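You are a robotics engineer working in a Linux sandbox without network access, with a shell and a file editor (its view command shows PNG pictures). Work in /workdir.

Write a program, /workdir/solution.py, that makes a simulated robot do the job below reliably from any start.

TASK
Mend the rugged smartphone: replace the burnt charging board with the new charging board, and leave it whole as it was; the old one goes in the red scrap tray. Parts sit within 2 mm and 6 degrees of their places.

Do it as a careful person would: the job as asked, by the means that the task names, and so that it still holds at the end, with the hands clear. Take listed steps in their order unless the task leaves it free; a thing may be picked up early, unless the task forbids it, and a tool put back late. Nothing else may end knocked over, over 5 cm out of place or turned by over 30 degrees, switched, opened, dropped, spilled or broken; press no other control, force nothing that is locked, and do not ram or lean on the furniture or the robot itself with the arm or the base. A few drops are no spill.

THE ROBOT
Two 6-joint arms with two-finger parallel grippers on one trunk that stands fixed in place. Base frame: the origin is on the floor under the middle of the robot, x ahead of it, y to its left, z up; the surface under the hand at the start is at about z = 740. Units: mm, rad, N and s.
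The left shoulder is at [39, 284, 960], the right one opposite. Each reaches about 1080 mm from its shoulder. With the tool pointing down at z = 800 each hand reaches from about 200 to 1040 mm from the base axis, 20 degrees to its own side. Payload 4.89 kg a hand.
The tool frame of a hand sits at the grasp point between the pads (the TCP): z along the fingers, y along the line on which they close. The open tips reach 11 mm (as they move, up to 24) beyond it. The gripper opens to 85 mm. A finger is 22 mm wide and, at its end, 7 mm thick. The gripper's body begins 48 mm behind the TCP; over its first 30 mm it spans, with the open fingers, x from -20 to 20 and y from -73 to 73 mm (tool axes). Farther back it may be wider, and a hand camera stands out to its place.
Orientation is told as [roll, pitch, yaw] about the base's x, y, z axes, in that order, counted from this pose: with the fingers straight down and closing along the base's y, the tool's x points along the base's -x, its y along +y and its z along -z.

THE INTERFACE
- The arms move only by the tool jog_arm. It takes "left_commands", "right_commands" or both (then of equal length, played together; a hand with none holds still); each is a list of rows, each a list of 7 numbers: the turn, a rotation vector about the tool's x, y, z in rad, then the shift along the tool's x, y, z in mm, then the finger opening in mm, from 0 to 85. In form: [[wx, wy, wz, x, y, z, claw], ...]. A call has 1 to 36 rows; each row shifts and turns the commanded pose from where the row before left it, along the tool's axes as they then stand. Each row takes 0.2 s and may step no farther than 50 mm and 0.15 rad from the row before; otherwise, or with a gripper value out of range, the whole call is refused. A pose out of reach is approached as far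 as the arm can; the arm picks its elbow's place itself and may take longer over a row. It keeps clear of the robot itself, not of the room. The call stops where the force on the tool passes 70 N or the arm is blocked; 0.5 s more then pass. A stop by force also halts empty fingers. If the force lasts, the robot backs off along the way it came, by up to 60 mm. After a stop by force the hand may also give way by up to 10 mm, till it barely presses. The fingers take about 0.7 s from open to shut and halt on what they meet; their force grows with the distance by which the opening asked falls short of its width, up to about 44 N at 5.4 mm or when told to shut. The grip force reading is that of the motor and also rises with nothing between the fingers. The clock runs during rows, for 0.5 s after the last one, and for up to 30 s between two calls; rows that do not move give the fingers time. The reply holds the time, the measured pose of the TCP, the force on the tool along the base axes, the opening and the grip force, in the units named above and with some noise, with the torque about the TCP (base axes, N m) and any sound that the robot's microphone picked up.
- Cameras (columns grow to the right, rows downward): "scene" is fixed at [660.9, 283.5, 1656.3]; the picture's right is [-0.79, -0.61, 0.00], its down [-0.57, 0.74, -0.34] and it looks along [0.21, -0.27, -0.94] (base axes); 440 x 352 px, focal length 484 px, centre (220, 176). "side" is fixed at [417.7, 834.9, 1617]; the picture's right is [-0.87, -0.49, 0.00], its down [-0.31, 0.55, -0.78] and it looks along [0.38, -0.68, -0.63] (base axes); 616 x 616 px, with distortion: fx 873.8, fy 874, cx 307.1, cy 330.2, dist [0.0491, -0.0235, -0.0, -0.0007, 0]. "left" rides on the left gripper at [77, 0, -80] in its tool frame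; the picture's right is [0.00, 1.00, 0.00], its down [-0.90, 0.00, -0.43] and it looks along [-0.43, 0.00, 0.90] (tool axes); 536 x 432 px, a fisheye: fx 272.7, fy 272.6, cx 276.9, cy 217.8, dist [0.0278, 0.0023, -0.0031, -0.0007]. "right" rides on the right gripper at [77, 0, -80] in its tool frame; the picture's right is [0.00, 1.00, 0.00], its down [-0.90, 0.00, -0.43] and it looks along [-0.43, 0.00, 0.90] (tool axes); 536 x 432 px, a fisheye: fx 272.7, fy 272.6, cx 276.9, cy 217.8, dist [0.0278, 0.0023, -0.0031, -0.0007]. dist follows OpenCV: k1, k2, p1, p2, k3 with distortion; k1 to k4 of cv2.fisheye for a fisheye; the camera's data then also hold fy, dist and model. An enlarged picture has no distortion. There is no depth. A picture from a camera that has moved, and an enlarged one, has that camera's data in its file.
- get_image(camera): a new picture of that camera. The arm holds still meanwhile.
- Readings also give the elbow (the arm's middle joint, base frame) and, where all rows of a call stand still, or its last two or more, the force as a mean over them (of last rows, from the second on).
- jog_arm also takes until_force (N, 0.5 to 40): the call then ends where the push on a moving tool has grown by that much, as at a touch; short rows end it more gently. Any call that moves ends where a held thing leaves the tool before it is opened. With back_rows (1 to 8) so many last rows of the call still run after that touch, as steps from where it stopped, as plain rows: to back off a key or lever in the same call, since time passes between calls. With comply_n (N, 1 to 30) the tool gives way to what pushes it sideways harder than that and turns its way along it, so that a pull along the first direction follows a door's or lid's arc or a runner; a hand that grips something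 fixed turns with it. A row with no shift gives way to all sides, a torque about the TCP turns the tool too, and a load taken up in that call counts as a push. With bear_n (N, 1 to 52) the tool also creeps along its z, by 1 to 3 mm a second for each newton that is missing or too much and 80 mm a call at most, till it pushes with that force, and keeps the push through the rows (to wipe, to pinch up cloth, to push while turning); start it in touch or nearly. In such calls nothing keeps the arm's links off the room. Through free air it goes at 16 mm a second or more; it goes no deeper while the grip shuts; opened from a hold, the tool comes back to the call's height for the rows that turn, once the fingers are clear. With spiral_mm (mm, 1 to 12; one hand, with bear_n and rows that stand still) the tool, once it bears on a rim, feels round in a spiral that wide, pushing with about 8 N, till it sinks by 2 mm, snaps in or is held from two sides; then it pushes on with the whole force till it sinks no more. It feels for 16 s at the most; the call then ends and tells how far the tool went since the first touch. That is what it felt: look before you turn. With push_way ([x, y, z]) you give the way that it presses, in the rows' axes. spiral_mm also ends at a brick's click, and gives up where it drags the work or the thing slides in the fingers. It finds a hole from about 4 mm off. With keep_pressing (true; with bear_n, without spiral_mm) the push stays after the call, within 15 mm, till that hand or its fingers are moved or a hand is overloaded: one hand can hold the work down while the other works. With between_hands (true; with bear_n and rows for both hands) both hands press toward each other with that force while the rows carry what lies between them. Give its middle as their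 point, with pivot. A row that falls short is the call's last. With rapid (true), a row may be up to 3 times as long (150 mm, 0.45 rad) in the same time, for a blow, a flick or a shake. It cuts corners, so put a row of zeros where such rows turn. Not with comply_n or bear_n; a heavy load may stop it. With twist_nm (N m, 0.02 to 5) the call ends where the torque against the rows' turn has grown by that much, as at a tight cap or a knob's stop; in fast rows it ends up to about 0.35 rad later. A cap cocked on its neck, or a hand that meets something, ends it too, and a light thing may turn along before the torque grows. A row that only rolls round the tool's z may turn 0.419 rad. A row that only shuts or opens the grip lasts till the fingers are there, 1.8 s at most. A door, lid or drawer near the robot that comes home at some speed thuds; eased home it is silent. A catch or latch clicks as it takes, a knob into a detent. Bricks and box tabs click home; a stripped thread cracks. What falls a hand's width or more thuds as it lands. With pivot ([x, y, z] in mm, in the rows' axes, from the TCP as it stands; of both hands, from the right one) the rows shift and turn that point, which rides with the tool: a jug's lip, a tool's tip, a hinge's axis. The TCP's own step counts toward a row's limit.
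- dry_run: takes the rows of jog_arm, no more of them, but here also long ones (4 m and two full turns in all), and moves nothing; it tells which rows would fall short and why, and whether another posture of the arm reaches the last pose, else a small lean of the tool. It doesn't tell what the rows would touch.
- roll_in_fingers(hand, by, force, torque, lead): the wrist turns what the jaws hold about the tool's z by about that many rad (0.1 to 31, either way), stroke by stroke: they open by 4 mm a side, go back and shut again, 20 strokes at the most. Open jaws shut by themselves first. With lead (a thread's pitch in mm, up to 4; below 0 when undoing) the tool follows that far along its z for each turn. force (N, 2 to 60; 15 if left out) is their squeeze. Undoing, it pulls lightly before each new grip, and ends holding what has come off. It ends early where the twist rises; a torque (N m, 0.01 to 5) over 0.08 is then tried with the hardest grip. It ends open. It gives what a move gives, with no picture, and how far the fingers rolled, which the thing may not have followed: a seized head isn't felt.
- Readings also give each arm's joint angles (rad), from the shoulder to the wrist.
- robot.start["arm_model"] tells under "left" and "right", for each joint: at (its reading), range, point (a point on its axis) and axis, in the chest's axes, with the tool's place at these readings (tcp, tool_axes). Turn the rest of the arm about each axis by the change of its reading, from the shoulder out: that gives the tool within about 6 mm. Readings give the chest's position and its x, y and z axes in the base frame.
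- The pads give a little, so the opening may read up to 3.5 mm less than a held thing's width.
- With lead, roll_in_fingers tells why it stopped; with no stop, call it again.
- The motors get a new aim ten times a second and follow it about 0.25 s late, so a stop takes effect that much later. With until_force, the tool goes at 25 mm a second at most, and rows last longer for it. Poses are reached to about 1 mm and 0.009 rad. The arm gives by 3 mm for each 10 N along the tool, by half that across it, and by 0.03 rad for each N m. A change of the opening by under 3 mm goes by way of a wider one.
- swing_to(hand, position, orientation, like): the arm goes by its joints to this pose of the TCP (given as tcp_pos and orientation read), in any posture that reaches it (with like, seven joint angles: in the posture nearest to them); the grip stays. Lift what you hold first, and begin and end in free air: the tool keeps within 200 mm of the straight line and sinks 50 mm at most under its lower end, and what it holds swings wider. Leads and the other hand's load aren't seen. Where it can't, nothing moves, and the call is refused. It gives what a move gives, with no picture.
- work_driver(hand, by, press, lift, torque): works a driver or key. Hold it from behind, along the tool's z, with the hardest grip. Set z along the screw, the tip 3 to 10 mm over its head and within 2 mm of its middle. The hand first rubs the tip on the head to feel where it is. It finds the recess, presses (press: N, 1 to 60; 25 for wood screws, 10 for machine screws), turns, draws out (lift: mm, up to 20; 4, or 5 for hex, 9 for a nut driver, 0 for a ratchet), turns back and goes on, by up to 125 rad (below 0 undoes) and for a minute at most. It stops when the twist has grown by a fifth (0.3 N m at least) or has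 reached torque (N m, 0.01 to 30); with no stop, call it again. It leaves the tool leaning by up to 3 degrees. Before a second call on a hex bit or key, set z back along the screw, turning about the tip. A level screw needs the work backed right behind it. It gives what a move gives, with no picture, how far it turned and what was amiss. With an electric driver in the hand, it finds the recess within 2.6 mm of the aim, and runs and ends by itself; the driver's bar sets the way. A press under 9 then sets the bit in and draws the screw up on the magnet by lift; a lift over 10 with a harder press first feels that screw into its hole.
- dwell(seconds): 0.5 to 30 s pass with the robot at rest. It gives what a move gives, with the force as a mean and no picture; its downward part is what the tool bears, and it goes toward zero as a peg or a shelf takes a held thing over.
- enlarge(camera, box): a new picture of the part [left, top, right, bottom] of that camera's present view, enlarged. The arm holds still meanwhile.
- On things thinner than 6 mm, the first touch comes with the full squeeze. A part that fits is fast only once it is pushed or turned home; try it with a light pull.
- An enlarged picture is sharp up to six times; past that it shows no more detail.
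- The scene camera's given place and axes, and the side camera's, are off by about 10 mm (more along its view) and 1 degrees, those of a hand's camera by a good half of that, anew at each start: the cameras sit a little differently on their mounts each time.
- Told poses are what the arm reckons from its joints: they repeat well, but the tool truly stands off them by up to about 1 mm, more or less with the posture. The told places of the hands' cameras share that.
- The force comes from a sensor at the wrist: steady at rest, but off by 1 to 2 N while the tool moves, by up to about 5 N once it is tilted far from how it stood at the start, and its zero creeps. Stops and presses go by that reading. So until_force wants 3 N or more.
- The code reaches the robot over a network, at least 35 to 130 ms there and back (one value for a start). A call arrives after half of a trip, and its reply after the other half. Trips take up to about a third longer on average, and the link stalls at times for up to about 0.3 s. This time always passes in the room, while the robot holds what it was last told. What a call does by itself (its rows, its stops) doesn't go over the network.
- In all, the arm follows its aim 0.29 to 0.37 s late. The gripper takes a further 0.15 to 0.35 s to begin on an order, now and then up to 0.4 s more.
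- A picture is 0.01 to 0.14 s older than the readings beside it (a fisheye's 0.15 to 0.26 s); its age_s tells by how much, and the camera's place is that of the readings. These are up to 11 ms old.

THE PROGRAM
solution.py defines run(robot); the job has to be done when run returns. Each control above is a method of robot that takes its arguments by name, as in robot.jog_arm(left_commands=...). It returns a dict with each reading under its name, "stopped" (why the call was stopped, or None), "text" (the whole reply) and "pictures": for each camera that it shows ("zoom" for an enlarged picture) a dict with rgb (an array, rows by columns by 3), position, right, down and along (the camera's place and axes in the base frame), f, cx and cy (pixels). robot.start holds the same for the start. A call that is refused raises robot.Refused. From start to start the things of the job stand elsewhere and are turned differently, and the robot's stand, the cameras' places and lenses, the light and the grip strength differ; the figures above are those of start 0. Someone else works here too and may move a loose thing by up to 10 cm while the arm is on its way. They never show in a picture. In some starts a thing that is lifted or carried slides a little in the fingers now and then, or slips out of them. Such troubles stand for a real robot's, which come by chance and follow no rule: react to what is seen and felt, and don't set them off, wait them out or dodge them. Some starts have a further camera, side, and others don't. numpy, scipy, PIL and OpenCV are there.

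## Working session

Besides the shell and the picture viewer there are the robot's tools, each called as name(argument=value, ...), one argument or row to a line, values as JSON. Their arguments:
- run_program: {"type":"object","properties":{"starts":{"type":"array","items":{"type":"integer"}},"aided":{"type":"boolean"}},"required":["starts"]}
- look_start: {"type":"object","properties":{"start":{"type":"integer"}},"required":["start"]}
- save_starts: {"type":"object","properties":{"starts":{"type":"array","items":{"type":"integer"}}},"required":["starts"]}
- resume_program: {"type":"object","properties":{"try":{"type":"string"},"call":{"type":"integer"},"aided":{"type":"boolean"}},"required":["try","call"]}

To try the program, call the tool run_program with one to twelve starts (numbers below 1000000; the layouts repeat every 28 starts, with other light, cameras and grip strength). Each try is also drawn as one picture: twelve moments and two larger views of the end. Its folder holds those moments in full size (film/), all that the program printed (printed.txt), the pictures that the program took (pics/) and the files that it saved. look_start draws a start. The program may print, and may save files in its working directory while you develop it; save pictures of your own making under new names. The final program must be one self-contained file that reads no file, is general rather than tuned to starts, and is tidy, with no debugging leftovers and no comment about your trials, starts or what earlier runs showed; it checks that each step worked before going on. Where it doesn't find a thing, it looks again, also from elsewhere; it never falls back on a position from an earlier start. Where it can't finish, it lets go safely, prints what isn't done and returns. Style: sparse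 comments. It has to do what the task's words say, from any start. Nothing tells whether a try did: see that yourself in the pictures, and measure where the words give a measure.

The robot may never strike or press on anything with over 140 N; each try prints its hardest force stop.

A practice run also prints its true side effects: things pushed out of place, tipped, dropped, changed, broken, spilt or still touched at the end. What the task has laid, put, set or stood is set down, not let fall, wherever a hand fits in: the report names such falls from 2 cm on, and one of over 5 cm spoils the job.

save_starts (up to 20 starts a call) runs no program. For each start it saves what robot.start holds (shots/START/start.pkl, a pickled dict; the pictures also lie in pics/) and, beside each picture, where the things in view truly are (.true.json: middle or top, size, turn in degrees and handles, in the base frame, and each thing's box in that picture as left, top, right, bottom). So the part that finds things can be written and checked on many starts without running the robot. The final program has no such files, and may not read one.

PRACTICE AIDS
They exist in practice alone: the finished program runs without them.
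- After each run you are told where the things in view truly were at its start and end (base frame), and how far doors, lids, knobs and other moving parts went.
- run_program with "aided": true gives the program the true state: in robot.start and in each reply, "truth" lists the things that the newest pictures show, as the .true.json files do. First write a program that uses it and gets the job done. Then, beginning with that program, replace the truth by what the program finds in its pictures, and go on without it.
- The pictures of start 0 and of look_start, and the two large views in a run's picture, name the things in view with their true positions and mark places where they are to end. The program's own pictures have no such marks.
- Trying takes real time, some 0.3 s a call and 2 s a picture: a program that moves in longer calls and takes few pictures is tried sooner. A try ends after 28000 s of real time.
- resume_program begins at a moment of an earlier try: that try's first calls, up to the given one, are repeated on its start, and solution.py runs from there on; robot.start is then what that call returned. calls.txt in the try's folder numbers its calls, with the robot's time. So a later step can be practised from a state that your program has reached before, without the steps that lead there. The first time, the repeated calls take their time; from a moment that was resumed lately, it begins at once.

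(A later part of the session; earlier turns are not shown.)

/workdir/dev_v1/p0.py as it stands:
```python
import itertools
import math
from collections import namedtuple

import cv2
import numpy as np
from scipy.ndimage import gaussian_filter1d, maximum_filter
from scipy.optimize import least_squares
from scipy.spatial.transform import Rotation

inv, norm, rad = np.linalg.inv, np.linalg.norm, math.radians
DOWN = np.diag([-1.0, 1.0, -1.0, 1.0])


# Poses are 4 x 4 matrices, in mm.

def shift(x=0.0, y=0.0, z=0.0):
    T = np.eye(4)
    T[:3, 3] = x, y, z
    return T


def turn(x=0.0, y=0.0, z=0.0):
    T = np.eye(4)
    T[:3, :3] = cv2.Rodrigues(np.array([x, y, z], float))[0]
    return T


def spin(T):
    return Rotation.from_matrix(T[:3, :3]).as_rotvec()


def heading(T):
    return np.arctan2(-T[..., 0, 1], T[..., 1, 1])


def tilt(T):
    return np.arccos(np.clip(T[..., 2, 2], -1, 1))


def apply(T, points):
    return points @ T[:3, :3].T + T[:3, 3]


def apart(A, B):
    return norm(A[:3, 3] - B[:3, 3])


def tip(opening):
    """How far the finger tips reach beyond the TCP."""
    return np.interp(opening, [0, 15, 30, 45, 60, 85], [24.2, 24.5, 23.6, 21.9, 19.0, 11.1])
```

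```bash
cd /workdir; ls; ls runs | tail -30; cat runs/029_start26/notes.txt | head -80; cat runs/029_start26/printed.txt
```

```text
__pycache__
dev
dev_v1
pics
runs
shots
solution.py
start0
tmp
026_start29
026_start30
026_start31
027_start0
027_start21
027_start7
028_start1
028_start10
028_start12
028_start14
028_start16
028_start18
028_start2
028_start23
028_start4
028_start5
028_start6
028_start8
029_start11
029_start13
029_start15
029_start17
029_start19
029_start20
029_start24
029_start25
029_start26
029_start3
029_start6
029_start9
   3    5.3    7  > gauge [835.0 90.0 740.0|0 0 0]
  16   35.0   44  < gauge  True table 739.8 mount [ 2.78  4.69 -6.67] [-0.75  0.3   0.17] [837.0 99.9 739.8|0 0 -0] err [0.0, -0.1, 0.0] true [837.0, 100.0, 763.0] yaw 0.0 tilt 0 (mine -0 0) cpu 1.2
  20   41.2   76  < guesses pin block ([870.6 -89.3 739.8|0 0 0] [870.6 -130.1 739.8|0 0 0] [870.6 -49.7 739.8|0 0 0] [869.4 -10.1 739.8|0 0 2])  cpu 5.1
  20   41.2   76  > examine pin block [870.6 -89.3 739.8|0 0 0]
  22   49.9   84    < guesses pin block ([870.6 -90.5 739.8|0 0 0])  
  22   49.9   84    < identify pin block F([871.9 -90.3 739.4|0 0 -0] sh0.97 sc80)  err [-0.1, -0.3, -0.6] true [872.0, -90.0, 745.0] yaw 0.0 tilt 0 (mine -0 0) 
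  22   49.9   84  < examine  F([871.9 -90.3 739.4|0 0 -0] sh0.97 sc80) [871.9 -90.3 739.4|0 0 -0] err [-0.1, -0.3, -0.6] true [872.0, -90.0, 745.0] yaw 0.0 tilt 0 (mine -0 0) 
  22   49.9   84  < guesses scrap tray ([969.0 -76.1 739.8|0 0 94] [969.0 -44.1 739.8|0 0 86] [997.0 -76.1 739.8|0 0 78] [929.0 -60.1 739.8|0 0 0])  
  22   49.9   84  > examine scrap tray [969.0 -76.1 739.8|0 0 -86]
  24   52.5   88    < guesses scrap tray ([971.0 -74.1 739.8|0 0 86])  
  24   52.5   88    < identify scrap tray F([962.3 -70.3 739.4|-0 -0 -90] sh0.93 sc38)  err [0.3, -0.3, 0.0] true [962.0, -70.0, 744.0] yaw 0.0 tilt None (mine -90 0) 
  24   52.5   88  < examine  F([962.3 -70.3 739.4|0 0 90] sh0.93 sc38) [962.3 -70.3 739.4|0 0 90] err [0.3, -0.3, 0.0] true [962.0, -70.0, 744.0] yaw 0.0 tilt None (mine 90 0) 
  24   52.5   88  < guesses cover rest ([981.0 -84.1 739.8|0 0 0] [921.0 -72.1 739.8|0 0 90] [985.0 -32.1 739.8|0 0 163] [961.0 87.9 739.8|0 0 68])  
  24   52.5   88  > examine cover rest [981.0 -84.1 739.8|0 0 0]
  26   55.0   93    < guesses cover rest ([979.0 -70.1 739.8|0 0 174])  
  26   55.0   93    < identify cover rest F([977.4 -81.3 738.5|0 0 -0] sh0.55 sc15)  
  26   55.0   93  < examine  F([977.4 -81.3 738.5|0 0 -0] sh0.55 sc15) [977.4 -81.3 738.5|0 0 -0] 
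  26   55.0   93  > examine cover rest [921.0 -72.1 739.8|0 0 90]
  28   57.4   97    < guesses cover rest ([939.0 -74.1 739.8|0 0 90])  
  28   57.4   97    < identify cover rest F([959.6 -68.0 739.8|0 0 90] sh0.33 sc-4)  !!err [162.6, -413.0, 0.3] true [797.0, 345.0, 745.0] yaw 0.0 tilt 0 (mine 90 0) 
  28   57.4   97  < examine   [977.4 -81.3 738.5|0 0 -0] !!err [180.4, -426.3, -1.0] true [797.0, 345.0, 745.0] yaw 0.0 tilt 0 (mine -0 0) 
  28   57.4   97  > examine cover rest [985.0 -32.1 739.8|0 0 -17]
  30   59.9  100    < guesses cover rest ([983.0 -38.1 739.8|0 0 0])  
  30   59.9  101    < identify cover rest F([990.3 -27.5 739.8|0 0 92] sh0.25 sc-14)  !!err [193.3, -372.5, 0.3] true [797.0, 345.0, 745.0] yaw 0.0 tilt 0 (mine 92 0) 
  30   59.9  101  < examine   [977.4 -81.3 738.5|0 0 -0] !!err [180.4, -426.3, -1.0] true [797.0, 345.0, 745.0] yaw 0.0 tilt 0 (mine -0 0) 
  30   59.9  101  > examine cover rest [961.0 87.9 739.8|0 0 68]
  32   62.6  107    < guesses cover rest ([955.0 85.9 739.8|0 0 68])  
  32   62.6  107    < identify cover rest F([949.6 81.2 739.8|0 0 67] sh0.07 sc-33)  !!err [152.6, -263.8, 0.3] true [797.0, 345.0, 745.0] yaw 0.0 tilt 0 (mine 67 0) 
  32   62.6  107  < examine   [977.4 -81.3 738.5|0 0 -0] !!err [180.4, -426.3, -1.0] true [797.0, 345.0, 745.0] yaw 0.0 tilt 0 (mine -0 0) 
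  32   62.6  107  > find cover rest [797.0, 99.9, 739.8]
  36   67.7  114    < guesses cover rest ([733.8 96.7 739.8|0 0 90] [893.8 24.7 739.8|0 0 17])  
  36   67.7  115    < identify cover rest F([740.9 93.5 739.8|0 0 90] sh0.07 sc-61)  !!err [-56.1, -251.5, 0.3] true [797.0, 345.0, 745.0] yaw 0.0 tilt 0 (mine 90 0) 
  36   67.7  115    < identify cover rest F([894.7 28.1 739.7|0 0 16] sh0.10 sc-56)  !!err [97.7, -316.9, 0.2] true [797.0, 345.0, 745.0] yaw 0.0 tilt 0 (mine 16 0) 
  40   74.5  124    < guesses cover rest ([889.8 28.7 739.8|0 0 22] [729.8 100.7 739.8|0 0 84])  
  40   74.5  124    < identify cover rest F([892.3 29.9 739.8|0 0 16] sh0.07 sc-63)  !!err [95.3, -315.1, 0.3] true [797.0, 345.0, 745.0] yaw 0.0 tilt 0 (mine 16 0) 
  40   74.5  124    < identify cover rest F([735.3 87.1 739.8|0 0 89] sh0.11 sc-55)  !!err [-61.7, -257.9, 0.3] true [797.0, 345.0, 745.0] yaw 0.0 tilt 0 (mine 89 0) 
  44   83.2  134    < guesses cover rest ([889.8 40.7 739.8|0 0 22] [725.8 104.7 739.8|0 0 90] [933.8 -39.3 739.8|0 0 56])  
  44   83.2  134    < identify cover rest F([891.6 44.1 739.8|0 0 16] sh0.08 sc-64)  !!err [94.6, -300.9, 0.3] true [797.0, 345.0, 745.0] yaw 0.0 tilt 0 (mine 16 0) 
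  44   83.2  134    < identify cover rest F([734.7 113.1 739.8|0 0 90] sh0.11 sc-52)  !!err [-62.3, -231.9, 0.3] true [797.0, 345.0, 745.0] yaw 0.0 tilt 0 (mine 90 0) 
  44   83.2  135    < identify cover rest F([938.6 -48.0 739.8|0 0 62] sh0.06 sc-67)  !!err [141.6, -393.0, 0.3] true [797.0, 345.0, 745.0] yaw 0.0 tilt 0 (mine 62 0) 
  48   90.0  143    < guesses cover rest ([543.1 48.7 739.8|0 0 6] [543.1 -31.3 739.8|0 0 174] [543.1 148.7 739.8|0 0 174] [543.1 200.7 739.8|0 0 6]..)  
  48   90.0  143    < identify cover rest F([539.1 54.0 739.7|0 0 -0] sh0.25 sc-23)  !!err [-257.9, -291.0, 0.2] true [797.0, 345.0, 745.0] yaw 0.0 tilt 0 (mine -0 0) 
  48   90.0  143    < identify cover rest F([539.0 -39.0 739.8|0 0 180] sh0.24 sc-25)  !!err [-258.0, -384.0, 0.3] true [797.0, 345.0, 745.0] yaw 0.0 tilt 0 (mine 180 0) 
  48   90.0  143    < identify cover rest F([539.0 138.9 739.8|-0 -0 -180] sh0.26 sc-20)  !!err [-258.0, -206.1, 0.3] true [797.0, 345.0, 745.0] yaw 0.0 tilt 0 (mine -180 0) 
  48   90.0  144    < identify cover rest F([539.0 211.1 739.8|0 0 -0] sh0.26 sc-22)  !!err [-258.0, -133.9, 0.3] true [797.0, 345.0, 745.0] yaw 0.0 tilt 0 (mine -0 0) 
  48   90.0  144    < identify cover rest F([539.1 114.7 739.8|0 0 -0] sh0.26 sc-20)  !!err [-257.9, -230.3, 0.3] true [797.0, 345.0, 745.0] yaw 0.0 tilt 0 (mine -0 0) 
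  48   90.0  144    < identify cover rest F([524.0 86.3 739.8|0 0 90] sh0.20 sc-34)  !!err [-273.0, -258.7, 0.3] true [797.0, 345.0, 745.0] yaw 0.0 tilt 0 (mine 90 0) 
  48   90.0  144    < identify cover rest F([539.1 3.7 739.7|0 0 -0] sh0.25 sc-23)  !!err [-257.9, -341.3, 0.2] true [797.0, 345.0, 745.0] yaw 0.0 tilt 0 (mine -0 0) 
  48   90.0  144    < identify cover rest F([539.1 241.0 739.7|0 0 -0] sh0.25 sc-23)  !!err [-257.9, -104.0, 0.2] true [797.0, 345.0, 745.0] yaw 0.0 tilt 0 (mine -0 0) 
  52   96.3  152    < guesses cover rest ([921.8 -70.0 739.8|0 0 90] [933.8 -34.0 739.8|0 0 62] [913.8 -106.0 739.8|0 0 174] [841.8 -98.0 739.8|0 0 6])  
  52   96.3  152    < identify cover rest F([928.0 -66.9 739.8|0 0 90] sh0.43 sc-1)  
  52   96.3  152    < identify cover rest F([936.9 -36.6 739.8|0 0 144] sh0.08 sc-54)  
  52   96.3  152    < identify cover rest F([913.0 -96.7 739.8|0 0 180] sh0.35 sc-13)  
  52   96.3  152    < identify cover rest F([842.7 -96.9 739.8|0 0 0] sh0.01 sc-74)  
  52   96.3  152    > examine cover rest [928.0 -66.9 739.8|0 0 90]
  54   99.3  156      < guesses cover rest ([938.0 -72.9 739.8|0 0 90])  
  54   99.3  156      < identify cover rest F([936.1 -68.5 739.7|0 0 90] sh0.15 sc-24)  !!err [139.1, -413.5, 0.2] true [797.0, 345.0, 745.0] yaw 0.0 tilt 0 (mine 90 0) 
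  54   99.3  156    < examine   [977.4 -81.3 738.5|0 0 -0] !!err [180.4, -426.3, -1.0] true [797.0, 345.0, 745.0] yaw 0.0 tilt 0 (mine -0 0) 
  58  105.5  164    < guesses cover rest ()  
  62  111.2  173    < guesses cover rest ([952.6 80.7 739.8|0 0 62] [984.6 -31.3 739.8|0 0 163] [952.6 -39.3 739.8|0 0 34] [880.6 36.7 739.8|0 0 11])  
  62  111.2  173    < identify cover rest F([951.3 84.2 739.8|0 0 67] sh0.05 sc-67)  !!err [154.3, -260.8, 0.3] true [797.0, 345.0, 745.0] yaw 0.0 tilt 0 (mine 67 0) 
  62  111.2  173    < identify cover rest F([975.8 -20.9 739.8|-0 -0 -179] sh0.09 sc-63)  !!err [178.8, -365.9, 0.3] true [797.0, 345.0, 745.0] yaw 0.0 tilt 0 (mine -179 0) 
  62  111.2  173    < identify cover rest F([949.9 -41.0 739.8|0 0 31] sh0.05 sc-69)  !!err [152.9, -386.0, 0.3] true [797.0, 345.0, 745.0] yaw 0.0 tilt 0 (mine 31 0) 
  62  111.2  173    < identify cover rest F([856.8 40.5 739.7|0 0 102] sh0.08 sc-45)  !!err [59.8, -304.5, 0.2] true [797.0, 345.0, 745.0] yaw 0.0 tilt 0 (mine 102 0) 
  66  118.1  182    < guesses cover rest ([543.1 -210.0 739.8|0 0 6] [543.1 -134.0 739.8|0 0 174] [515.1 -82.0 739.8|0 0 90] [543.1 -58.0 739.8|0 0 174]..)  
  66  118.1  182    < identify cover rest F([539.0 -212.6 739.8|0 0 -0] sh0.25 sc-24)  
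  66  118.1  182    < identify cover rest F([539.0 -136.6 739.8|0 0 180] sh0.25 sc-22)  
  66  118.1  182    < identify cover rest F([524.0 -71.8 739.8|0 0 90] sh0.20 sc-35)  
  66  118.1  182    < identify cover rest F([539.0 -56.5 739.7|0 0 180] sh0.25 sc-23)  
  66  118.1  182    < identify cover rest F([539.1 -5.0 739.8|0 0 180] sh0.25 sc-24)  
  66  118.1  182    < identify cover rest F([539.0 -259.0 739.7|-0 -0 -180] sh0.25 sc-24)  
  66  118.1  182    < identify cover rest F([524.1 -25.5 739.8|0 0 90] sh0.19 sc-37)  
  66  118.1  182    < identify cover rest F([538.9 -177.6 739.8|0 0 -0] sh0.25 sc-23)  
  70  124.7  190    < guesses cover rest ([543.1 187.4 739.8|0 0 174] [515.1 227.4 739.8|0 0 90] [543.1 255.4 739.8|0 0 6] [543.1 299.4 739.8|0 0 174]..)  
  70  124.7  190    < identify cover rest F([539.0 180.2 739.8|-0 -0 -180] sh0.26 sc-21)  !!err [-258.0, -164.8, 0.3] true [797.0, 345.0, 745.0] yaw 0.0 tilt 0 (mine -180 0) 
  70  124.7  190    < identify cover rest F([524.1 234.1 739.7|0 0 90] sh0.18 sc-37)  !!err [-272.9, -110.9, 0.2] true [797.0, 345.0, 745.0] yaw 0.0 tilt 0 (mine 90 0) 
  70  124.7  191    < identify cover rest F([539.1 256.1 739.8|0 0 -0] sh0.25 sc-21)  !!err [-257.9, -88.9, 0.3] true [797.0, 345.0, 745.0] yaw 0.0 tilt 0 (mine -0 0) 
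  70  124.7  191    < identify cover rest F([539.2 299.0 739.7|0 0 180] sh0.25 sc-22)  !!err [-257.8, -46.0, 0.2] true [797.0, 345.0, 745.0] yaw 0.0 tilt 0 (mine 180 0) 
  70  124.7  191    < identify cover rest F([539.2 360.1 739.8|-0 -0 -180] sh0.25 sc-22)  !!err [-257.8, 15.1, 0.3] true [797.0, 345.0, 745.0] yaw 0.0 tilt 0 (mine -180 0) 
  70  124.7  191    < identify cover rest F([539.2 412.3 739.8|0 0 180] sh0.25 sc-23)  !!err [-257.8, 67.3, 0.3] true [797.0, 345.0, 745.0] yaw 0.0 tilt 0 (mine 180 0) 
Stopped: the cover rest was not found.
Not done: take out the corner guard 1, take out the corner guard 2, take out the corner guard 3, take out the corner guard 4, take out the back cover, take out the link cable, take out the loudspeaker, take out the burnt charging board, put in the new charging board, put in the loudspeaker, put in the link cable, put in the back cover, put in the corner guard 4, put in the corner guard 3, put in the corner guard 2, put in the corner guard 1.
calls 79 t 139.4 cpu 12 drops 0
```

```bash
cd /workdir; wc -l dev/p*.py; cat dev/p0.py dev/p1.py
```

```text
   54 dev/p0.py
  289 dev/p1.py
  227 dev/p2.py
  573 dev/p3.py
 1143 total
import math
from collections import namedtuple
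from contextlib import suppress
from itertools import islice, product

import cv2
import numpy as np
from scipy.ndimage import gaussian_filter1d, maximum_filter
from scipy.optimize import least_squares
from scipy.spatial.transform import Rotation

inv, norm, rad = np.linalg.inv, np.linalg.norm, math.radians
DOWN = np.diag([-1.0, 1.0, -1.0, 1.0])


# Poses are 4 x 4 matrices, in mm.

def shift(x=0.0, y=0.0, z=0.0):
    T = np.eye(4)
    T[:3, 3] = x, y, z
    return T


def turn(x=0.0, y=0.0, z=0.0):
    T = np.eye(4)
    T[:3, :3] = cv2.Rodrigues(np.array([x, y, z], float))[0]
    return T


def spin(T):
    return Rotation.from_matrix(T[:3, :3]).as_rotvec()


def heading(T):
    return np.arctan2(-T[..., 0, 1], T[..., 1, 1])


def tilt(T):
    return np.arccos(np.clip(T[..., 2, 2], -1, 1))


def apply(T, points):
    return points @ T[:3, :3].T + T[:3, 3]


def apart(A, B):
    return norm(A[:3, 3] - B[:3, 3])


def tip(opening):
    """How far the finger tips reach beyond the TCP."""
    return np.interp(opening, [0, 15, 30, 45, 60, 85], [24.2, 24.5, 23.6, 21.9, 19.0, 11.1])


# Colour cues: each rises by about 1 across the edge of a surface of its colour.

def ramp(v, low, high):
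    return np.clip((v - low) / (high - low), 0, 1)


def colour(hue, spread, saturation):
    def cue(rgb):
        h, s, v = np.moveaxis(cv2.cvtColor(rgb, cv2.COLOR_RGB2HSV), -1, 0)
        off = np.abs((h - hue + 180) % 360 - 180)
        return ramp(off, 1.6 * spread, spread) * ramp(s, *saturation) * ramp(v, 6, 16)
    return cue


def light(rgb):
    return np.log(rgb.mean(-1) + 4) * 1.4


def dark(rgb):
    return -light(rgb)


def black(rgb):
    return dark(rgb.max(-1, keepdims=True))


def pale(rgb):
    return 0.5 * light(rgb) - ramp(np.ptp(rgb, axis=-1) / (rgb.max(-1) + 10), 0.18, 0.45)


def against(cue):
    return lambda rgb: -cue(rgb)


def green(rgb):
    return 1.2 * ramp((rgb @ np.float32([-1, 2, -1])) / (rgb[..., 1] + 10), 0.08, 0.42)


def blue(rgb):
    return 1.2 * ramp((rgb[..., 2] - rgb[..., 1]) / (rgb[..., 2] + 8), 0.12, 0.48)


orange, red = colour(26, 12, (0.27, 0.65)), colour(2, 9, (0.3, 0.6))
mat = colour(207, 12, (0.15, 0.25))

Solid = namedtuple('Solid', 'cue points size shaded flat weight', defaults=(False, 1))


def solid(cue, length, width, radius, z, top, x=0.0, y=0.0, shaded=False):
    """A rounded box from z to top. A shaded one has no clear foot."""
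    a = np.radians(np.arange(4)[:, None] * 90 + np.linspace(0, 90, 6))
    sx, sy = np.array([[1, -1, -1, 1], [1, 1, -1, -1]])[..., None]
    ring = np.c_[(x + sx * (length / 2 - radius) + radius * np.cos(a)).ravel(),
                 (y + sy * (width / 2 - radius) + radius * np.sin(a)).ravel()]
    points = np.vstack([np.c_[ring, np.full(len(ring), h)] for h in sorted({z, top})])
    return Solid(cue, points, min(length, width), shaded)


def mark(cue, length, width, radius, z, x=0.0, y=0.0, height=0.0, weight=1):
    """A feature that shows from above only."""
    return solid(cue, length, width, radius, z, z + height, x, y)._replace(flat=True, weight=weight)


def rim(points, image, count):
    """Evenly spaced points on the outline of a convex body's image, with the outward normals there."""
    a = cv2.convexHull(image.astype(np.float32), returnPoints=False)[:, 0]
    b = np.roll(a, -1)
    side = image[b] - image[a]
    ends = np.r_[0, np.cumsum(norm(points[b] - points[a], axis=1) * 1e-6 + norm(side, axis=1))]
    s = (np.arange(count) + 0.5) * ends[-1] / count
    k = np.searchsorted(ends, s) - 1
    t = ((s - ends[k]) / (ends[k + 1] - ends[k]))[:, None]
    n = side[k] @ [[0, -1], [1, 0]] / (norm(side[k], axis=1)[:, None] + 1e-9)
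    n *= np.sign(((image[a[k]] - image.mean(0)) * n).sum(1))[:, None]
    return points[a[k]] * (1 - t) + points[b[k]] * t, n


class View:
    """A picture of a hand camera. mount takes the camera's told pose to its true one, in the tool frame."""

    def __init__(self, picture, tool, opening, mount):
        self.rgb = picture['rgb'].astype(np.float32)
        self.tool, self.opening = tool, opening
        u, _, vt = np.linalg.svd(np.array([picture['right'], picture['down'], picture['along']], float).T)
        self.told = shift(*picture['position'])
        self.told[:3, :3] = u @ vt
        self.correct(mount)
        self.f = np.array([picture['f'], picture.get('fy', picture['f'])])
        self.centre = np.array([picture['cx'], picture['cy']]) - 0.5
        self.dist = picture['dist'] if picture.get('model') == 'fisheye' else None

    def correct(self, mount):
        self.pose = self.tool @ mount @ inv(self.tool) @ self.told

    def project(self, points):
        v = (points - self.pose[:3, 3]) @ self.pose[:3, :3]
        if self.dist is None:
            return self.centre + self.f * v[..., :2] / np.maximum(v[..., 2:], 1)
        r = norm(v[..., :2], axis=-1) + 1e-9
        a = np.arctan2(r, v[..., 2])
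        return self.centre + self.f * v[..., :2] * (a * np.polyval([*self.dist[::-1], 1], a * a) / r)[..., None]

    def sample(self, uv):
        m = uv.reshape(-1, uv.shape[-2], 2).astype(np.float32)
        rgb = cv2.remap(self.rgb, m, None, cv2.INTER_LINEAR, borderMode=cv2.BORDER_REPLICATE)
        return rgb.reshape(*uv.shape[:-1], 3)

    def shows(self, points):
        """Which points are in the picture and not behind the gripper."""
        uv = self.project(points)
        seen = np.all((uv > 3) & (uv < np.array(self.rgb.shape[1::-1]) - 4), -1)
        eye = apply(inv(self.tool), self.pose[:3, 3])
        ray = apply(inv(self.tool), points) - eye + 1e-9
        gap, end = self.opening / 2, tip(self.opening)
        boxes = [((-11.3, gap - 0.6, end - 38), (11.3, gap + 8, end)),
                 ((-8, gap + 6, end - 50), (8, gap + 17, end - 10)),
                 ((-20, 0.7 * gap + 2, -48), (20, 73, end - 50)),
                 ((-20, 0, -120), (20, 73, -48))]
        for box, side in product(boxes, (1, -1)):
            a, b = [(np.array(corner) * [1, side, 1] - eye) / ray for corner in box]
            seen &= np.minimum(a, b).max(-1) >= np.minimum(np.maximum(a, b).min(-1), 1)
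        return seen


def outlines(view, model, pose):
    """For each body of the model: the points of its outline that should show, and their normals in the picture."""
    eye, hulls = apply(inv(pose), view.pose[:3, 3]), []
    for body in model[::-1]:
        if body.flat and eye[2] < 0.25 * norm(eye):
            continue
        image = view.project(apply(pose, body.points))
        count = body.weight * np.clip(norm(np.ptp(body.points, axis=0)) * 2, 16, 110)
        points, n = rim(body.points, image, int(count))
        seen = view.shows(apply(pose, points))
        if body.shaded and abs(eye[2]) > 0.4 * norm(eye):
            seen &= (points[:, 2] - body.points[:, 2].mean()) * eye[2] > 0
        for hull in hulls:
            seen &= [cv2.pointPolygonTest(hull, uv, True) < -2 for uv in view.project(apply(pose, points)).tolist()]
        hulls.append(cv2.convexHull(image.astype(np.float32)))
        if seen.any():
            yield body.cue, points[seen], n[seen]


class Edge:
    """The picture across an outline, up to reach (mm) to either side of where the pose puts it."""

    def __init__(self, view, pose, cue, points, n, reach):
        self.view, self.points = view, points
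        self.uv = view.project(apply(pose, points))
        scale = view.f[0] / max(30, (pose[:3, 3] - view.pose[:3, 3]) @ view.pose[:3, 2])
        unit = max(1.0, scale / 5)
        self.n, self.pitch = n / scale, unit / scale
        w = int(reach / self.pitch) + 5
        across = n[:, None, None] * np.arange(-w, w + 1)[:, None, None]
        along = (n @ [[0, 1], [-1, 0]])[:, None, None] * np.array([-1.5, -0.5, 0.5, 1.5])[:, None]
        self.rgb = view.sample(self.uv[:, None, None] + unit * (across + along)).mean(2)
        total, j = np.cumsum(np.pad(cue(self.rgb), ((0, 0), (1, 0))), 1), np.arange(4, 2 * w - 3)
        step = (total[:, j] - total[:, j - 3] - total[:, j + 4] + total[:, j + 1]) / 3
        self.step, self.middle = np.clip(step, 0, 0.6 + 0.1 * np.abs(step)), w - 4

    def travel(self, pose):
        return ((self.view.project(apply(pose, self.points)) - self.uv) * self.n).sum(1)

    def support(self, offsets, blur):
        step = np.pad(gaussian_filter1d(self.step, blur / self.pitch, axis=1), ((0, 0), (1, 1)))
        index = np.clip(np.round(offsets / self.pitch).astype(int) + self.middle + 1, 0, step.shape[1] - 1)
        return step[np.arange(len(step)), index].sum(-1)

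    def offsets(self):
        """How far out the edge runs at each point, in mm; NaN where none shows."""
        row, j = np.arange(len(self.step)), np.arange(self.rgb.shape[1]) - 4
        at = (self.step - 0.15 * (j[4:-4] / self.middle - 1) ** 2).argmax(1)
        contrast = self.rgb[row, at + 1] - self.rgb[row, at + 7]
        slope = -(gaussian_filter1d(self.rgb, 0.8, axis=1, order=1) * contrast[:, None]).sum(2)
        k = np.where(np.abs(j - at[:, None]) <= 2, slope, -1e9).argmax(1)
        left, peak, right = (slope[row, k + d] for d in (-1, 0, 1))
        fine = np.clip(0.5 * (right - left) / np.maximum(2 * peak - left - right, 1e-6), -0.7, 0.7)
        return np.where(self.step[row, at] > 0.28, (j[k] + fine - self.middle) * self.pitch, np.nan)


Fit = namedtuple('Fit', 'pose share score')


def fit(model, views, pose, freedom, reach=4.0, axes=np.eye(4)):
    """Lays the model's outlines on the pictures' edges and tells what share of them match.

    freedom holds the expected errors of the pose along and about the given axes, in mm and rad."""
    def moved(x):
        d = axes[:3, :3] @ (x * freedom).reshape(2, 3).T
        return shift(*(pose[:3, 3] + d[:, 0])) @ turn(*d[:, 1]) @ shift(*-pose[:3, 3]) @ pose

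    x, rng = np.zeros(6), np.random.default_rng(0)
    for span in (reach, reach / 2, 1.0, 0.8)[reach <= 2:]:
        T = moved(x)
        edges = [Edge(view, T, *line, span) for view in views for line in outlines(view, model, T)]
        if not edges:
            return Fit(pose, 0.0, -99.0)
        slopes = [np.stack([edge.travel(moved(x + 1e-3 * e)) * 1e3 for e in np.eye(6)]) for edge in edges]
        J, step = np.hstack(slopes).T, np.zeros(6)
        if span > 1:
            spread = inv(np.linalg.cholesky(J.T @ J / len(J) / (span / 2.5) ** 2 + np.eye(6) / 2))
            best = np.zeros((1, 6))
            for size in (1, 0.5, 0.25, 0.12):
                scatter = size * rng.normal(size=(360, 6)) @ spread
                tries = np.vstack([best, np.repeat(best, 360 // len(best), 0) + scatter])
                worth = sum(edge.support(tries @ slope, size * span / 8) for edge, slope in zip(edges, slopes))
                best = tries[np.argsort(0.3 * ((x + tries) ** 2).sum(1) - worth)[:12]]
            x = x + best[0]
            continue
        offsets = np.nan_to_num(np.concatenate([edge.offsets() for edge in edges]), nan=99)
        for width in np.geomspace(span, span / 2.5, 6):
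            w = (1 + ((J @ step - offsets) / width) ** 2) ** -2 / 0.3 ** 2
            step = np.linalg.solve(J.T @ (J * w[:, None]) + np.eye(6), J.T @ (w * offsets) - x)
        x = x + step
    miss = np.abs(J @ step - offsets) / np.concatenate([[max(0.4, 1.3 * e.pitch)] * len(e.uv) for e in edges])
    count = max(len(miss), 20)
    return Fit(moved(x), np.sum(miss < 1) / count, np.sum(np.maximum(1 - miss ** 2, 0)) - 0.35 * count - 0.5 * x @ x)


def lattice(corner, size, pitch, z):
    return np.dstack([corner + pitch * np.indices(size).transpose(1, 2, 0), np.full(size, z)])


def plan_view(views, cue, points):
    """The cue at these points, as a mean over the views; NaN where nothing shows."""
    seen = [view.shows(points) for view in views]
    with np.errstate(invalid='ignore'):
        return sum(cue(view.sample(view.project(points))) * s for view, s in zip(views, seen)) / sum(seen)


def search(model, views, middle, span, heights, period, under=None):
    """Likely level poses of the model within span of the middle and above what lies under it, the best first."""
    radius = max(norm(body.points[:, :2], axis=1).max() for body in model)
    slack = [min(body.size / 4, radius / 10 + 1) for body in model]
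    pitch = float(np.clip(0.8 * min(slack), 0.9, 4))
    pad = int((radius + max(slack)) / pitch) + 2
    inner = (2 * np.broadcast_to(span, 2) / pitch).astype(int) + 1
    corner = np.array(middle[:2]) - span
    level = np.mean([body.points[:, 2].mean() for body in model])
    floor = under(lattice(corner, inner, pitch, 0)) if under else 0
    best, choice, options = np.full(inner, -9.0), np.zeros(inner, int), []
    for z in heights:
        field = lattice(corner - pad * pitch, inner + 2 * pad, pitch, z + level)
        maps = {cue: plan_view(views, cue, field).astype(np.float32) for cue in {body.cue for body in model}}
        for yaw in np.linspace(0, period, math.ceil(period * radius / 2 / pitch), endpoint=False):
            score, probes = np.zeros(inner, np.float32), 0
            for body, d in zip(model, slack):
                points = apply(turn(z=yaw), body.points)[:, :2]
                points, n = rim(points, points, 12 if body.size < 8 else 20)
                for a, b in zip(*((np.round((points + k * n) / pitch)).astype(int) + pad for k in (-d, d))):
                    a, b = (maps[body.cue][i:i + inner[0], j:j + inner[1]] for i, j in (a, b))
                    score += body.weight * np.fmin(np.fmax(a - b, -0.1), 0.7)
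                    probes += body.weight
            score *= (floor < z + 4) / (0.7 * probes)
            choice[score > best] = len(options)
            best = np.maximum(best, score)
            options.append(shift(z=z) @ turn(z=yaw))
    peaks, poses = np.argwhere((best == maximum_filter(best, 3)) & (best > 0.2)), []
    for peak in sorted(peaks, key=lambda p: -best[tuple(p)]):
        pose = shift(*(corner + peak * pitch)) @ options[choice[tuple(peak)]]
        if all(norm((pose - other)[:2, 3]) > 0.4 * radius for other in poses):
            poses.append(pose)
            yield pose, best[tuple(peak)]


def calibrate(views, model, apparent, pose):
    """The camera's mount and the model's level pose, from the poses at which it appears in the views."""
    sights = []
    for view, seen in zip(views, apparent):
        for body in model:
            own = fit([body], [view], seen, (2, 2, 0, 0, 0, 0), 2)
            if own.share > 0.5:
                centre = body.points.mean(0)
                sights.append((view, centre, view.project(apply(own.pose, centre))))

    def unpack(x):
        return shift(*x[:3]) @ turn(*x[3:6]), shift(*x[6:8]) @ pose @ turn(z=x[8])

    def misses(x):
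        mount, T = unpack(x)
        for view in views:
            view.correct(mount)
        pixels = [view.project(apply(T, centre)) - uv for view, centre, uv in sights]
        return np.r_[np.ravel(pixels), x[:3] / 30, x[3:6] / 0.05]

    x = least_squares(misses, np.zeros(9), x_scale=[1, 1, 1, 0.01, 0.01, 0.01, 1, 1, 0.01]).x
    return *unpack(x), np.sqrt(np.mean(misses(x) ** 2)) if len(sights) >= 11 else math.inf
```

```bash
cd /workdir; cat dev/p2.py
```

```text
# The things. Each frame lies under the middle of its thing, with x toward the phone's camera end.

Box = namedtuple('Box', 'length width low top x y', defaults=(0.0, 0.0))
Grasp = namedtuple('Grasp', 'pose width worth')
Place = namedtuple('Place', 'base pose slack ways')  # slack: x, y, z, tilt, heading; ways: (cost, pose in the place)
PLAY = 6.0
CORNERS = [(1, -1), (1, 1), (-1, -1), (-1, 1)]
POSTS = [(60.2 * i, 23.2 * j) for i, j in CORNERS]
HOLES = [60, 20, -20, -60]
LEAFLET = 175  # how far behind the phone's middle the free bench ends


def grid(box, pitch):
    spans = (box.x - box.length / 2, box.length), (box.y - box.width / 2, box.width), (box.low, box.top - box.low)
    return np.array(list(product(*(a + np.linspace(0, d, math.ceil(d / pitch) + 1) for a, d in spans))))


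def usual(x, z, lean, width):
    """A grasp across y with the fingers' near lower corner at (x, z)."""
    return Grasp(shift(x, 0, z) @ turn(y=-lean) @ DOWN @ shift(-11, 0, -tip(width)), width, 1.0)


class Thing:
    """model is what the camera sees of it, askew what it sees once it has fallen, boxes what the fingers meet.

    turns is its symmetry about z, need the share of its outline that has to match."""

    def __init__(self, name, model, boxes, turns=1, need=0.6, grasps=(), askew=(), latches=False, loose=False):
        self.name, self.model, self.askew, self.boxes, self.need = name, model, askew, boxes, need
        self.twins, self.period = [turn(z=2 * math.pi * k / turns) for k in range(turns)], 2 * math.pi / turns
        self.grasps, self.latches, self.loose = list(grasps), latches, loose
        self.points = np.vstack([grid(box, 4) for box in boxes])
        self.radius = norm(self.points[:, :2], axis=1).max()
        self.pose = self.seat = self.spare = None
        self.latched = False

    def twin(self, pose, like):
        """Of the poses that look the same, the one nearest to another."""
        return max((pose @ T for T in self.twins), key=lambda T: np.trace(T[:3, :3].T @ like[:3, :3]))

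    def any_grasps(self):
        """All ways to take one of its boxes between the fingers, whatever lies around it."""
        found = []
        frames = [turn(z=k * math.pi / 2) for k in range(4)] + [turn(x=k * math.pi / 2) for k in (1, -1)]
        offsets = np.array(list(product(np.arange(-18, 19, 1.5), np.arange(-10, 10.1, 1))))
        clouds = [grid(box, 1.5) for box in self.boxes]

        def covered(points, margin):
            inside = np.abs(points[:, 0] - offsets[:, :1]) < 11 + margin
            return np.sum(inside & (points[:, 2] < offsets[:, 1:] + margin), 1)

        for frame, cloud in product(frames, clouds):
            centre = shift(*cloud.mean(0)) @ frame
            local, width = apply(inv(centre), np.vstack(clouds)), np.ptp(apply(inv(centre), cloud)[:, 1])
            out = np.abs(local[:, 1]) - width / 2
            flank, beyond = (np.unique(local[rows] * [1, 0, 1], axis=0) for rows in (np.abs(out) < 0.1, out > 0.3))
            if not 3 < width < 75 or np.ptp(cloud[:, 0]) < 5 or np.any(norm(beyond, axis=1) < 1.2):
                continue
            for lean in np.radians(np.arange(0, 360, 9)):
                R = turn(y=-lean) @ DOWN
                area = covered(apply(inv(R), flank), -0.8) / len(flank) * np.prod(np.ptp(flank, axis=0)[::2])
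                for k in np.flatnonzero((area > 5) & (covered(apply(inv(R), beyond), 0.7) == 0)):
                    x, z = offsets[k]
                    worth = math.sqrt(min(area[k], 40) / 40) - 0.008 * abs(x) - 0.15 * (width > 40)
                    found.append(Grasp(centre @ R @ shift(x, 0, z - tip(width)), width, worth))
        return found


def make_phone():
    boxes = [Box(199, 109, 0, 14), Box(136, 62, 14, 18), Box(48, 44, 18, 25, -6), Box(2, 48, 18, 23, -31),
             Box(30, 50, 18, 24.5, 39), Box(14, 14, 24, 32, 41, 12)]
    for (i, j), post in zip(CORNERS, POSTS):
        boxes += [Box(40, 6, 14, 19, 54.5 * i, 34 * j), Box(6, 25, 14, 19, 71.5 * i, 24.5 * j),
                  Box(68, 3, 14, 29, 34 * i, 29.5 * j), Box(3, 31, 14, 29, 66.5 * i, 15.5 * j),
                  Box(8, 8, 18, 32, *post), Box(5, 6, 18, 22, -49 + 10.5 * i, 12 * j)]
    return Thing('phone', [solid(orange, 15, 15, 5, 32.3, 40.7, *post) for post in POSTS], boxes, 2)


def make_guard(k):
    model = [solid(orange, 4.4, 4.4, 2.2, -5.6, 0), solid(orange, 15, 15, 5, 0.3, 8.7)]
    boxes = [Box(15, 6, 0, 9), Box(6, 15, 0, 9), Box(12, 12, 0, 9), Box(4, 4, -6, 0)]
    leaning = [usual(-11 + 15 * min(a, 0.4), 1 - 1.25 * min(a, 0.4), a, 15) for a in np.radians(np.arange(0, 37, 2))]
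    grasps = [g._replace(pose=turn(z=i * math.pi / 2) @ g.pose) for g in leaning for i in range(4)]
    return Thing(f'corner guard {k + 1}', model, boxes, 4, 0.7, grasps, latches=True)


def make_cover():
    model = [solid(green, 136, 61.9, 8.5, 2.2, 2.7), mark(against(green), 16, 16, 3, 2.4, 41, 12)]
    boxes = [Box(136, 62, 0, 3), Box(70, 36, 3, 10)]
    return Thing('back cover', model, boxes, grasps=[usual(-11, 4, 0, 36)], askew=[model[:1]])


def make_cable():
    model = [solid(orange, 73.7, 9.8, 0.5, 1.1, 1.5), mark(pale, 24, 9.8, 1, 3.8)]
    boxes = [Box(74, 10, 0, 1.5), Box(24, 10, 0, 4)]
    return Thing('link cable', model, boxes, 2, grasps=[usual(-11, 0.2, 0, 10)], askew=[model[:1]], latches=True)


def make_speaker():
    model = [solid(dark, 12, 26, 1.4, 0.3, 4.9, shaded=True), mark(light, 7.2, 15.2, 2.3, 5.2, weight=3)]
    boxes, askew = [Box(12, 26, 0, 5)], [model[:1], [solid(dark, 5, 26, 1, -6, 6)]]
    return Thing('loudspeaker', model, boxes, 2, grasps=[usual(-0.3, 1, 0, 26)], askew=askew, latches=True)


def make_board(name, cue, marks):
    model = [solid(cue, 22, 26, 1.2, 0.4, 2.5, shaded=True), *marks]
    boxes, askew = [Box(22, 26, 0, 3.5), Box(4, 9, 3.5, 5, 7.5, -5)], [model[:1], [solid(cue, 4, 26, 1, -11, 11)]]
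    return Thing(name, model, boxes, grasps=[usual(-2, 0, 0.3, 26)], askew=askew)


def make_holders():
    holes = [mark(black, 6, 6, 3, 10, 0, y) for y in HOLES]
    rails = [Box(6, 126, 3, 11, x) for x in (-28, 28)]
    walls = [Box(100, 6, 4, 25, 0, y) for y in (-34.5, 34.5)] + [Box(6, 75, 4, 25, x) for x in (-47, 47)]
    return (Thing('pin block', [mark(pale, 30, 150, 4, 10), *holes], [Box(30, 150, 0, 10)], 2, 0.4, loose=True),
            Thing('cover rest', [solid(against(mat), 100, 130, 3, 0, 3)], [Box(100, 130, 0, 3), *rails], 2, 0.4,
                  loose=True),
            Thing('scrap tray', [solid(red, 100, 75, 11, 1, 24, shaded=True)], [Box(100, 75, 0, 4), *walls], 2, 0.5,
                  loose=True),
            Thing('spares rest', [], [Box(24, 50, 0, 3), *(Box(5.5, 46, 3, 11, x) for x in (-6.5, 6.5))]))


def gripper(widths):
    """Points on the outside of the gripper, in the tool frame, when it is opened for each of these widths."""
    across = np.linspace(0, 7 + PLAY / 2, 4)
    finger = np.array([(x, y, 0) for x in np.linspace(-11, 11, 9) for y in across]
                      + [(x, y, -z) for x in (-11, 11) for y in across for z in (3, 6, 9, 13, 18, 26, 38)]
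                      + [(x, y, z) for x in (-7, 7) for y, z in ((13, -11), (17, -13), (32, -45))])
    finger = finger + np.c_[0 * widths, widths / 2, tip(widths)][:, None]
    body = [*product((-20, 20), (-73, 0, 73), (-48,)), *product((60, 95), (-25, 0, 25), (-68, -95))]
    return np.hstack([finger, finger * [1, -1, 1], np.broadcast_to(body, (len(widths), len(body), 3))])


class Stuck(Exception):
    """The job cannot go on."""


class Upset(Exception):
    """A move did not go as meant: the load slipped, or the arm did not get there."""


class Hand:
    def __init__(self, robot, side):
        self.robot, self.side = robot, side
        self.sound, self.holds = '', None
        self.read(robot.start)
        self.aim, self.claw = self.pose.copy(), min(85.0, self.opening)
        model = robot.start['arm_model'][side]
        points, n, z = np.array(model['point']), np.array(model['axis'][1]), np.array(model['tool_axes'][2])
        wrist = points[6] + z * ((points[5] - points[6]) @ z)
        self.base = points[0] + robot.start['chest position']
        self.span = sum(norm(np.cross(points[b] - points[a], n)) for a, b in ((1, 3), (3, 4)))
        self.length, self.link = norm(model['tcp'] - wrist), norm(wrist - points[5])
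        self.offset = (wrist - points[0]) @ n

    def read(self, reply):
        self.pose = shift(*reply[self.side + '_tcp_pos'])
        self.pose[:3, :3] = Rotation.from_euler('xyz', reply[self.side + '_orientation']).as_matrix() @ DOWN[:3, :3]
        self.opening = reply[self.side + '_opening']
        self.stopped = reply.get('stopped') or ''
        heard = ' '.join(line for line in reply.get('text', '').split('\n') if line.startswith('heard'))
        if 'snap' in heard or 'pop' in heard:
            self.sound = max(('snap', 'pop'), key=heard.rfind)

    def reaches(self, T):
        w = T[..., :3, 3] - self.length * T[..., :3, 2] - self.base
        a = np.arctan2(w[..., 1], w[..., 0]) - np.arcsin(np.clip(self.offset / norm(w[..., :2], axis=-1), -1, 1))
        n = np.stack([-np.sin(a), np.cos(a), 0 * a], -1)
        link = np.cross(T[..., :3, 2], n)
        link *= self.link / norm(link, axis=-1, keepdims=True)
        return norm(w - self.offset * n - link, axis=-1) < self.span - 10

    def within(self, T):
        """The pose, drawn toward the shoulder as far as the reach needs."""
        T = T.copy()
        while not self.reaches(T):
            T[:2, 3] += 0.004 * (self.base[:2] - T[:2, 3])
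        return T

    def play(self, rows, **options):
        self.read(self.robot.jog_arm(**{self.side + '_commands': rows}, **options))
        self.claw = rows[-1][6]
        for row in rows:
            self.aim = self.aim @ shift(*row[3:6]) @ turn(*row[:3])
        off = inv(self.aim) @ self.pose
        if self.stopped or options or norm(off[:3, 3]) > 2.5 or norm(spin(off)) > 0.02:
            self.aim = self.pose.copy()
        if self.holds is not None and abs(self.opening - self.holds) > 2:
            raise Upset
        return not self.stopped

    def move(self, *goals, step=45.0, claw=None, rest=0, **options):
        claw = float(self.claw if claw is None else claw)
        rows, T = [], self.aim
        for goal in goals:
            w, d = spin(inv(T) @ goal), goal[:3, 3] - T[:3, 3]
            n = max(1, math.ceil(norm(d) / step), math.ceil(norm(w) / 0.14))
            for i in range(n):
                rows.append([float(v) for v in (*w / n, *(T @ turn(*w * i / n))[:3, :3].T @ d / n, claw)])
            T = goal
        rows += [[0.0] * 6 + [claw]] * rest
        return all(self.play(rows[i:i + 36], **options) for i in range(0, len(rows), 36))

    def grip(self, claw):
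        self.holds = None
        self.play([[0.0] * 6 + [float(min(85, claw))]])

    def rise(self, height, **options):
        return self.move(shift(z=height) @ self.aim, **options)

    def feel(self, z, force=3):
        """Straight down to a touch that is expected at height z."""
        steps = [shift(z=z + d - self.pose[2, 3]) @ self.aim for d in range(3, -5, -1) if z + d < self.pose[2, 3]]
        return not self.move(*steps or [self.aim], step=2.5, until_force=force)

    def centre(self, goal):
        """The arm lands up to 1 mm off, so it steps aside and comes back until it stands true."""
        for k in range(10):
            miss, twist = goal[:3, 3] - self.pose[:3, 3], spin(goal @ inv(self.pose))
            if norm(miss[:2]) < 0.3 + 0.03 * k and norm(twist) < 0.007 + 0.001 * k:
                return
            if norm(miss) > 5:
                raise Upset
            T = turn(*twist * (abs(twist) > 0.0045)) @ self.aim
            T[:3, 3] = self.aim[:3, 3] + 0.7 * miss
            self.move(shift(2 * math.cos(2.4 * k), 2 * math.sin(2.4 * k), 2) @ T, T)
```

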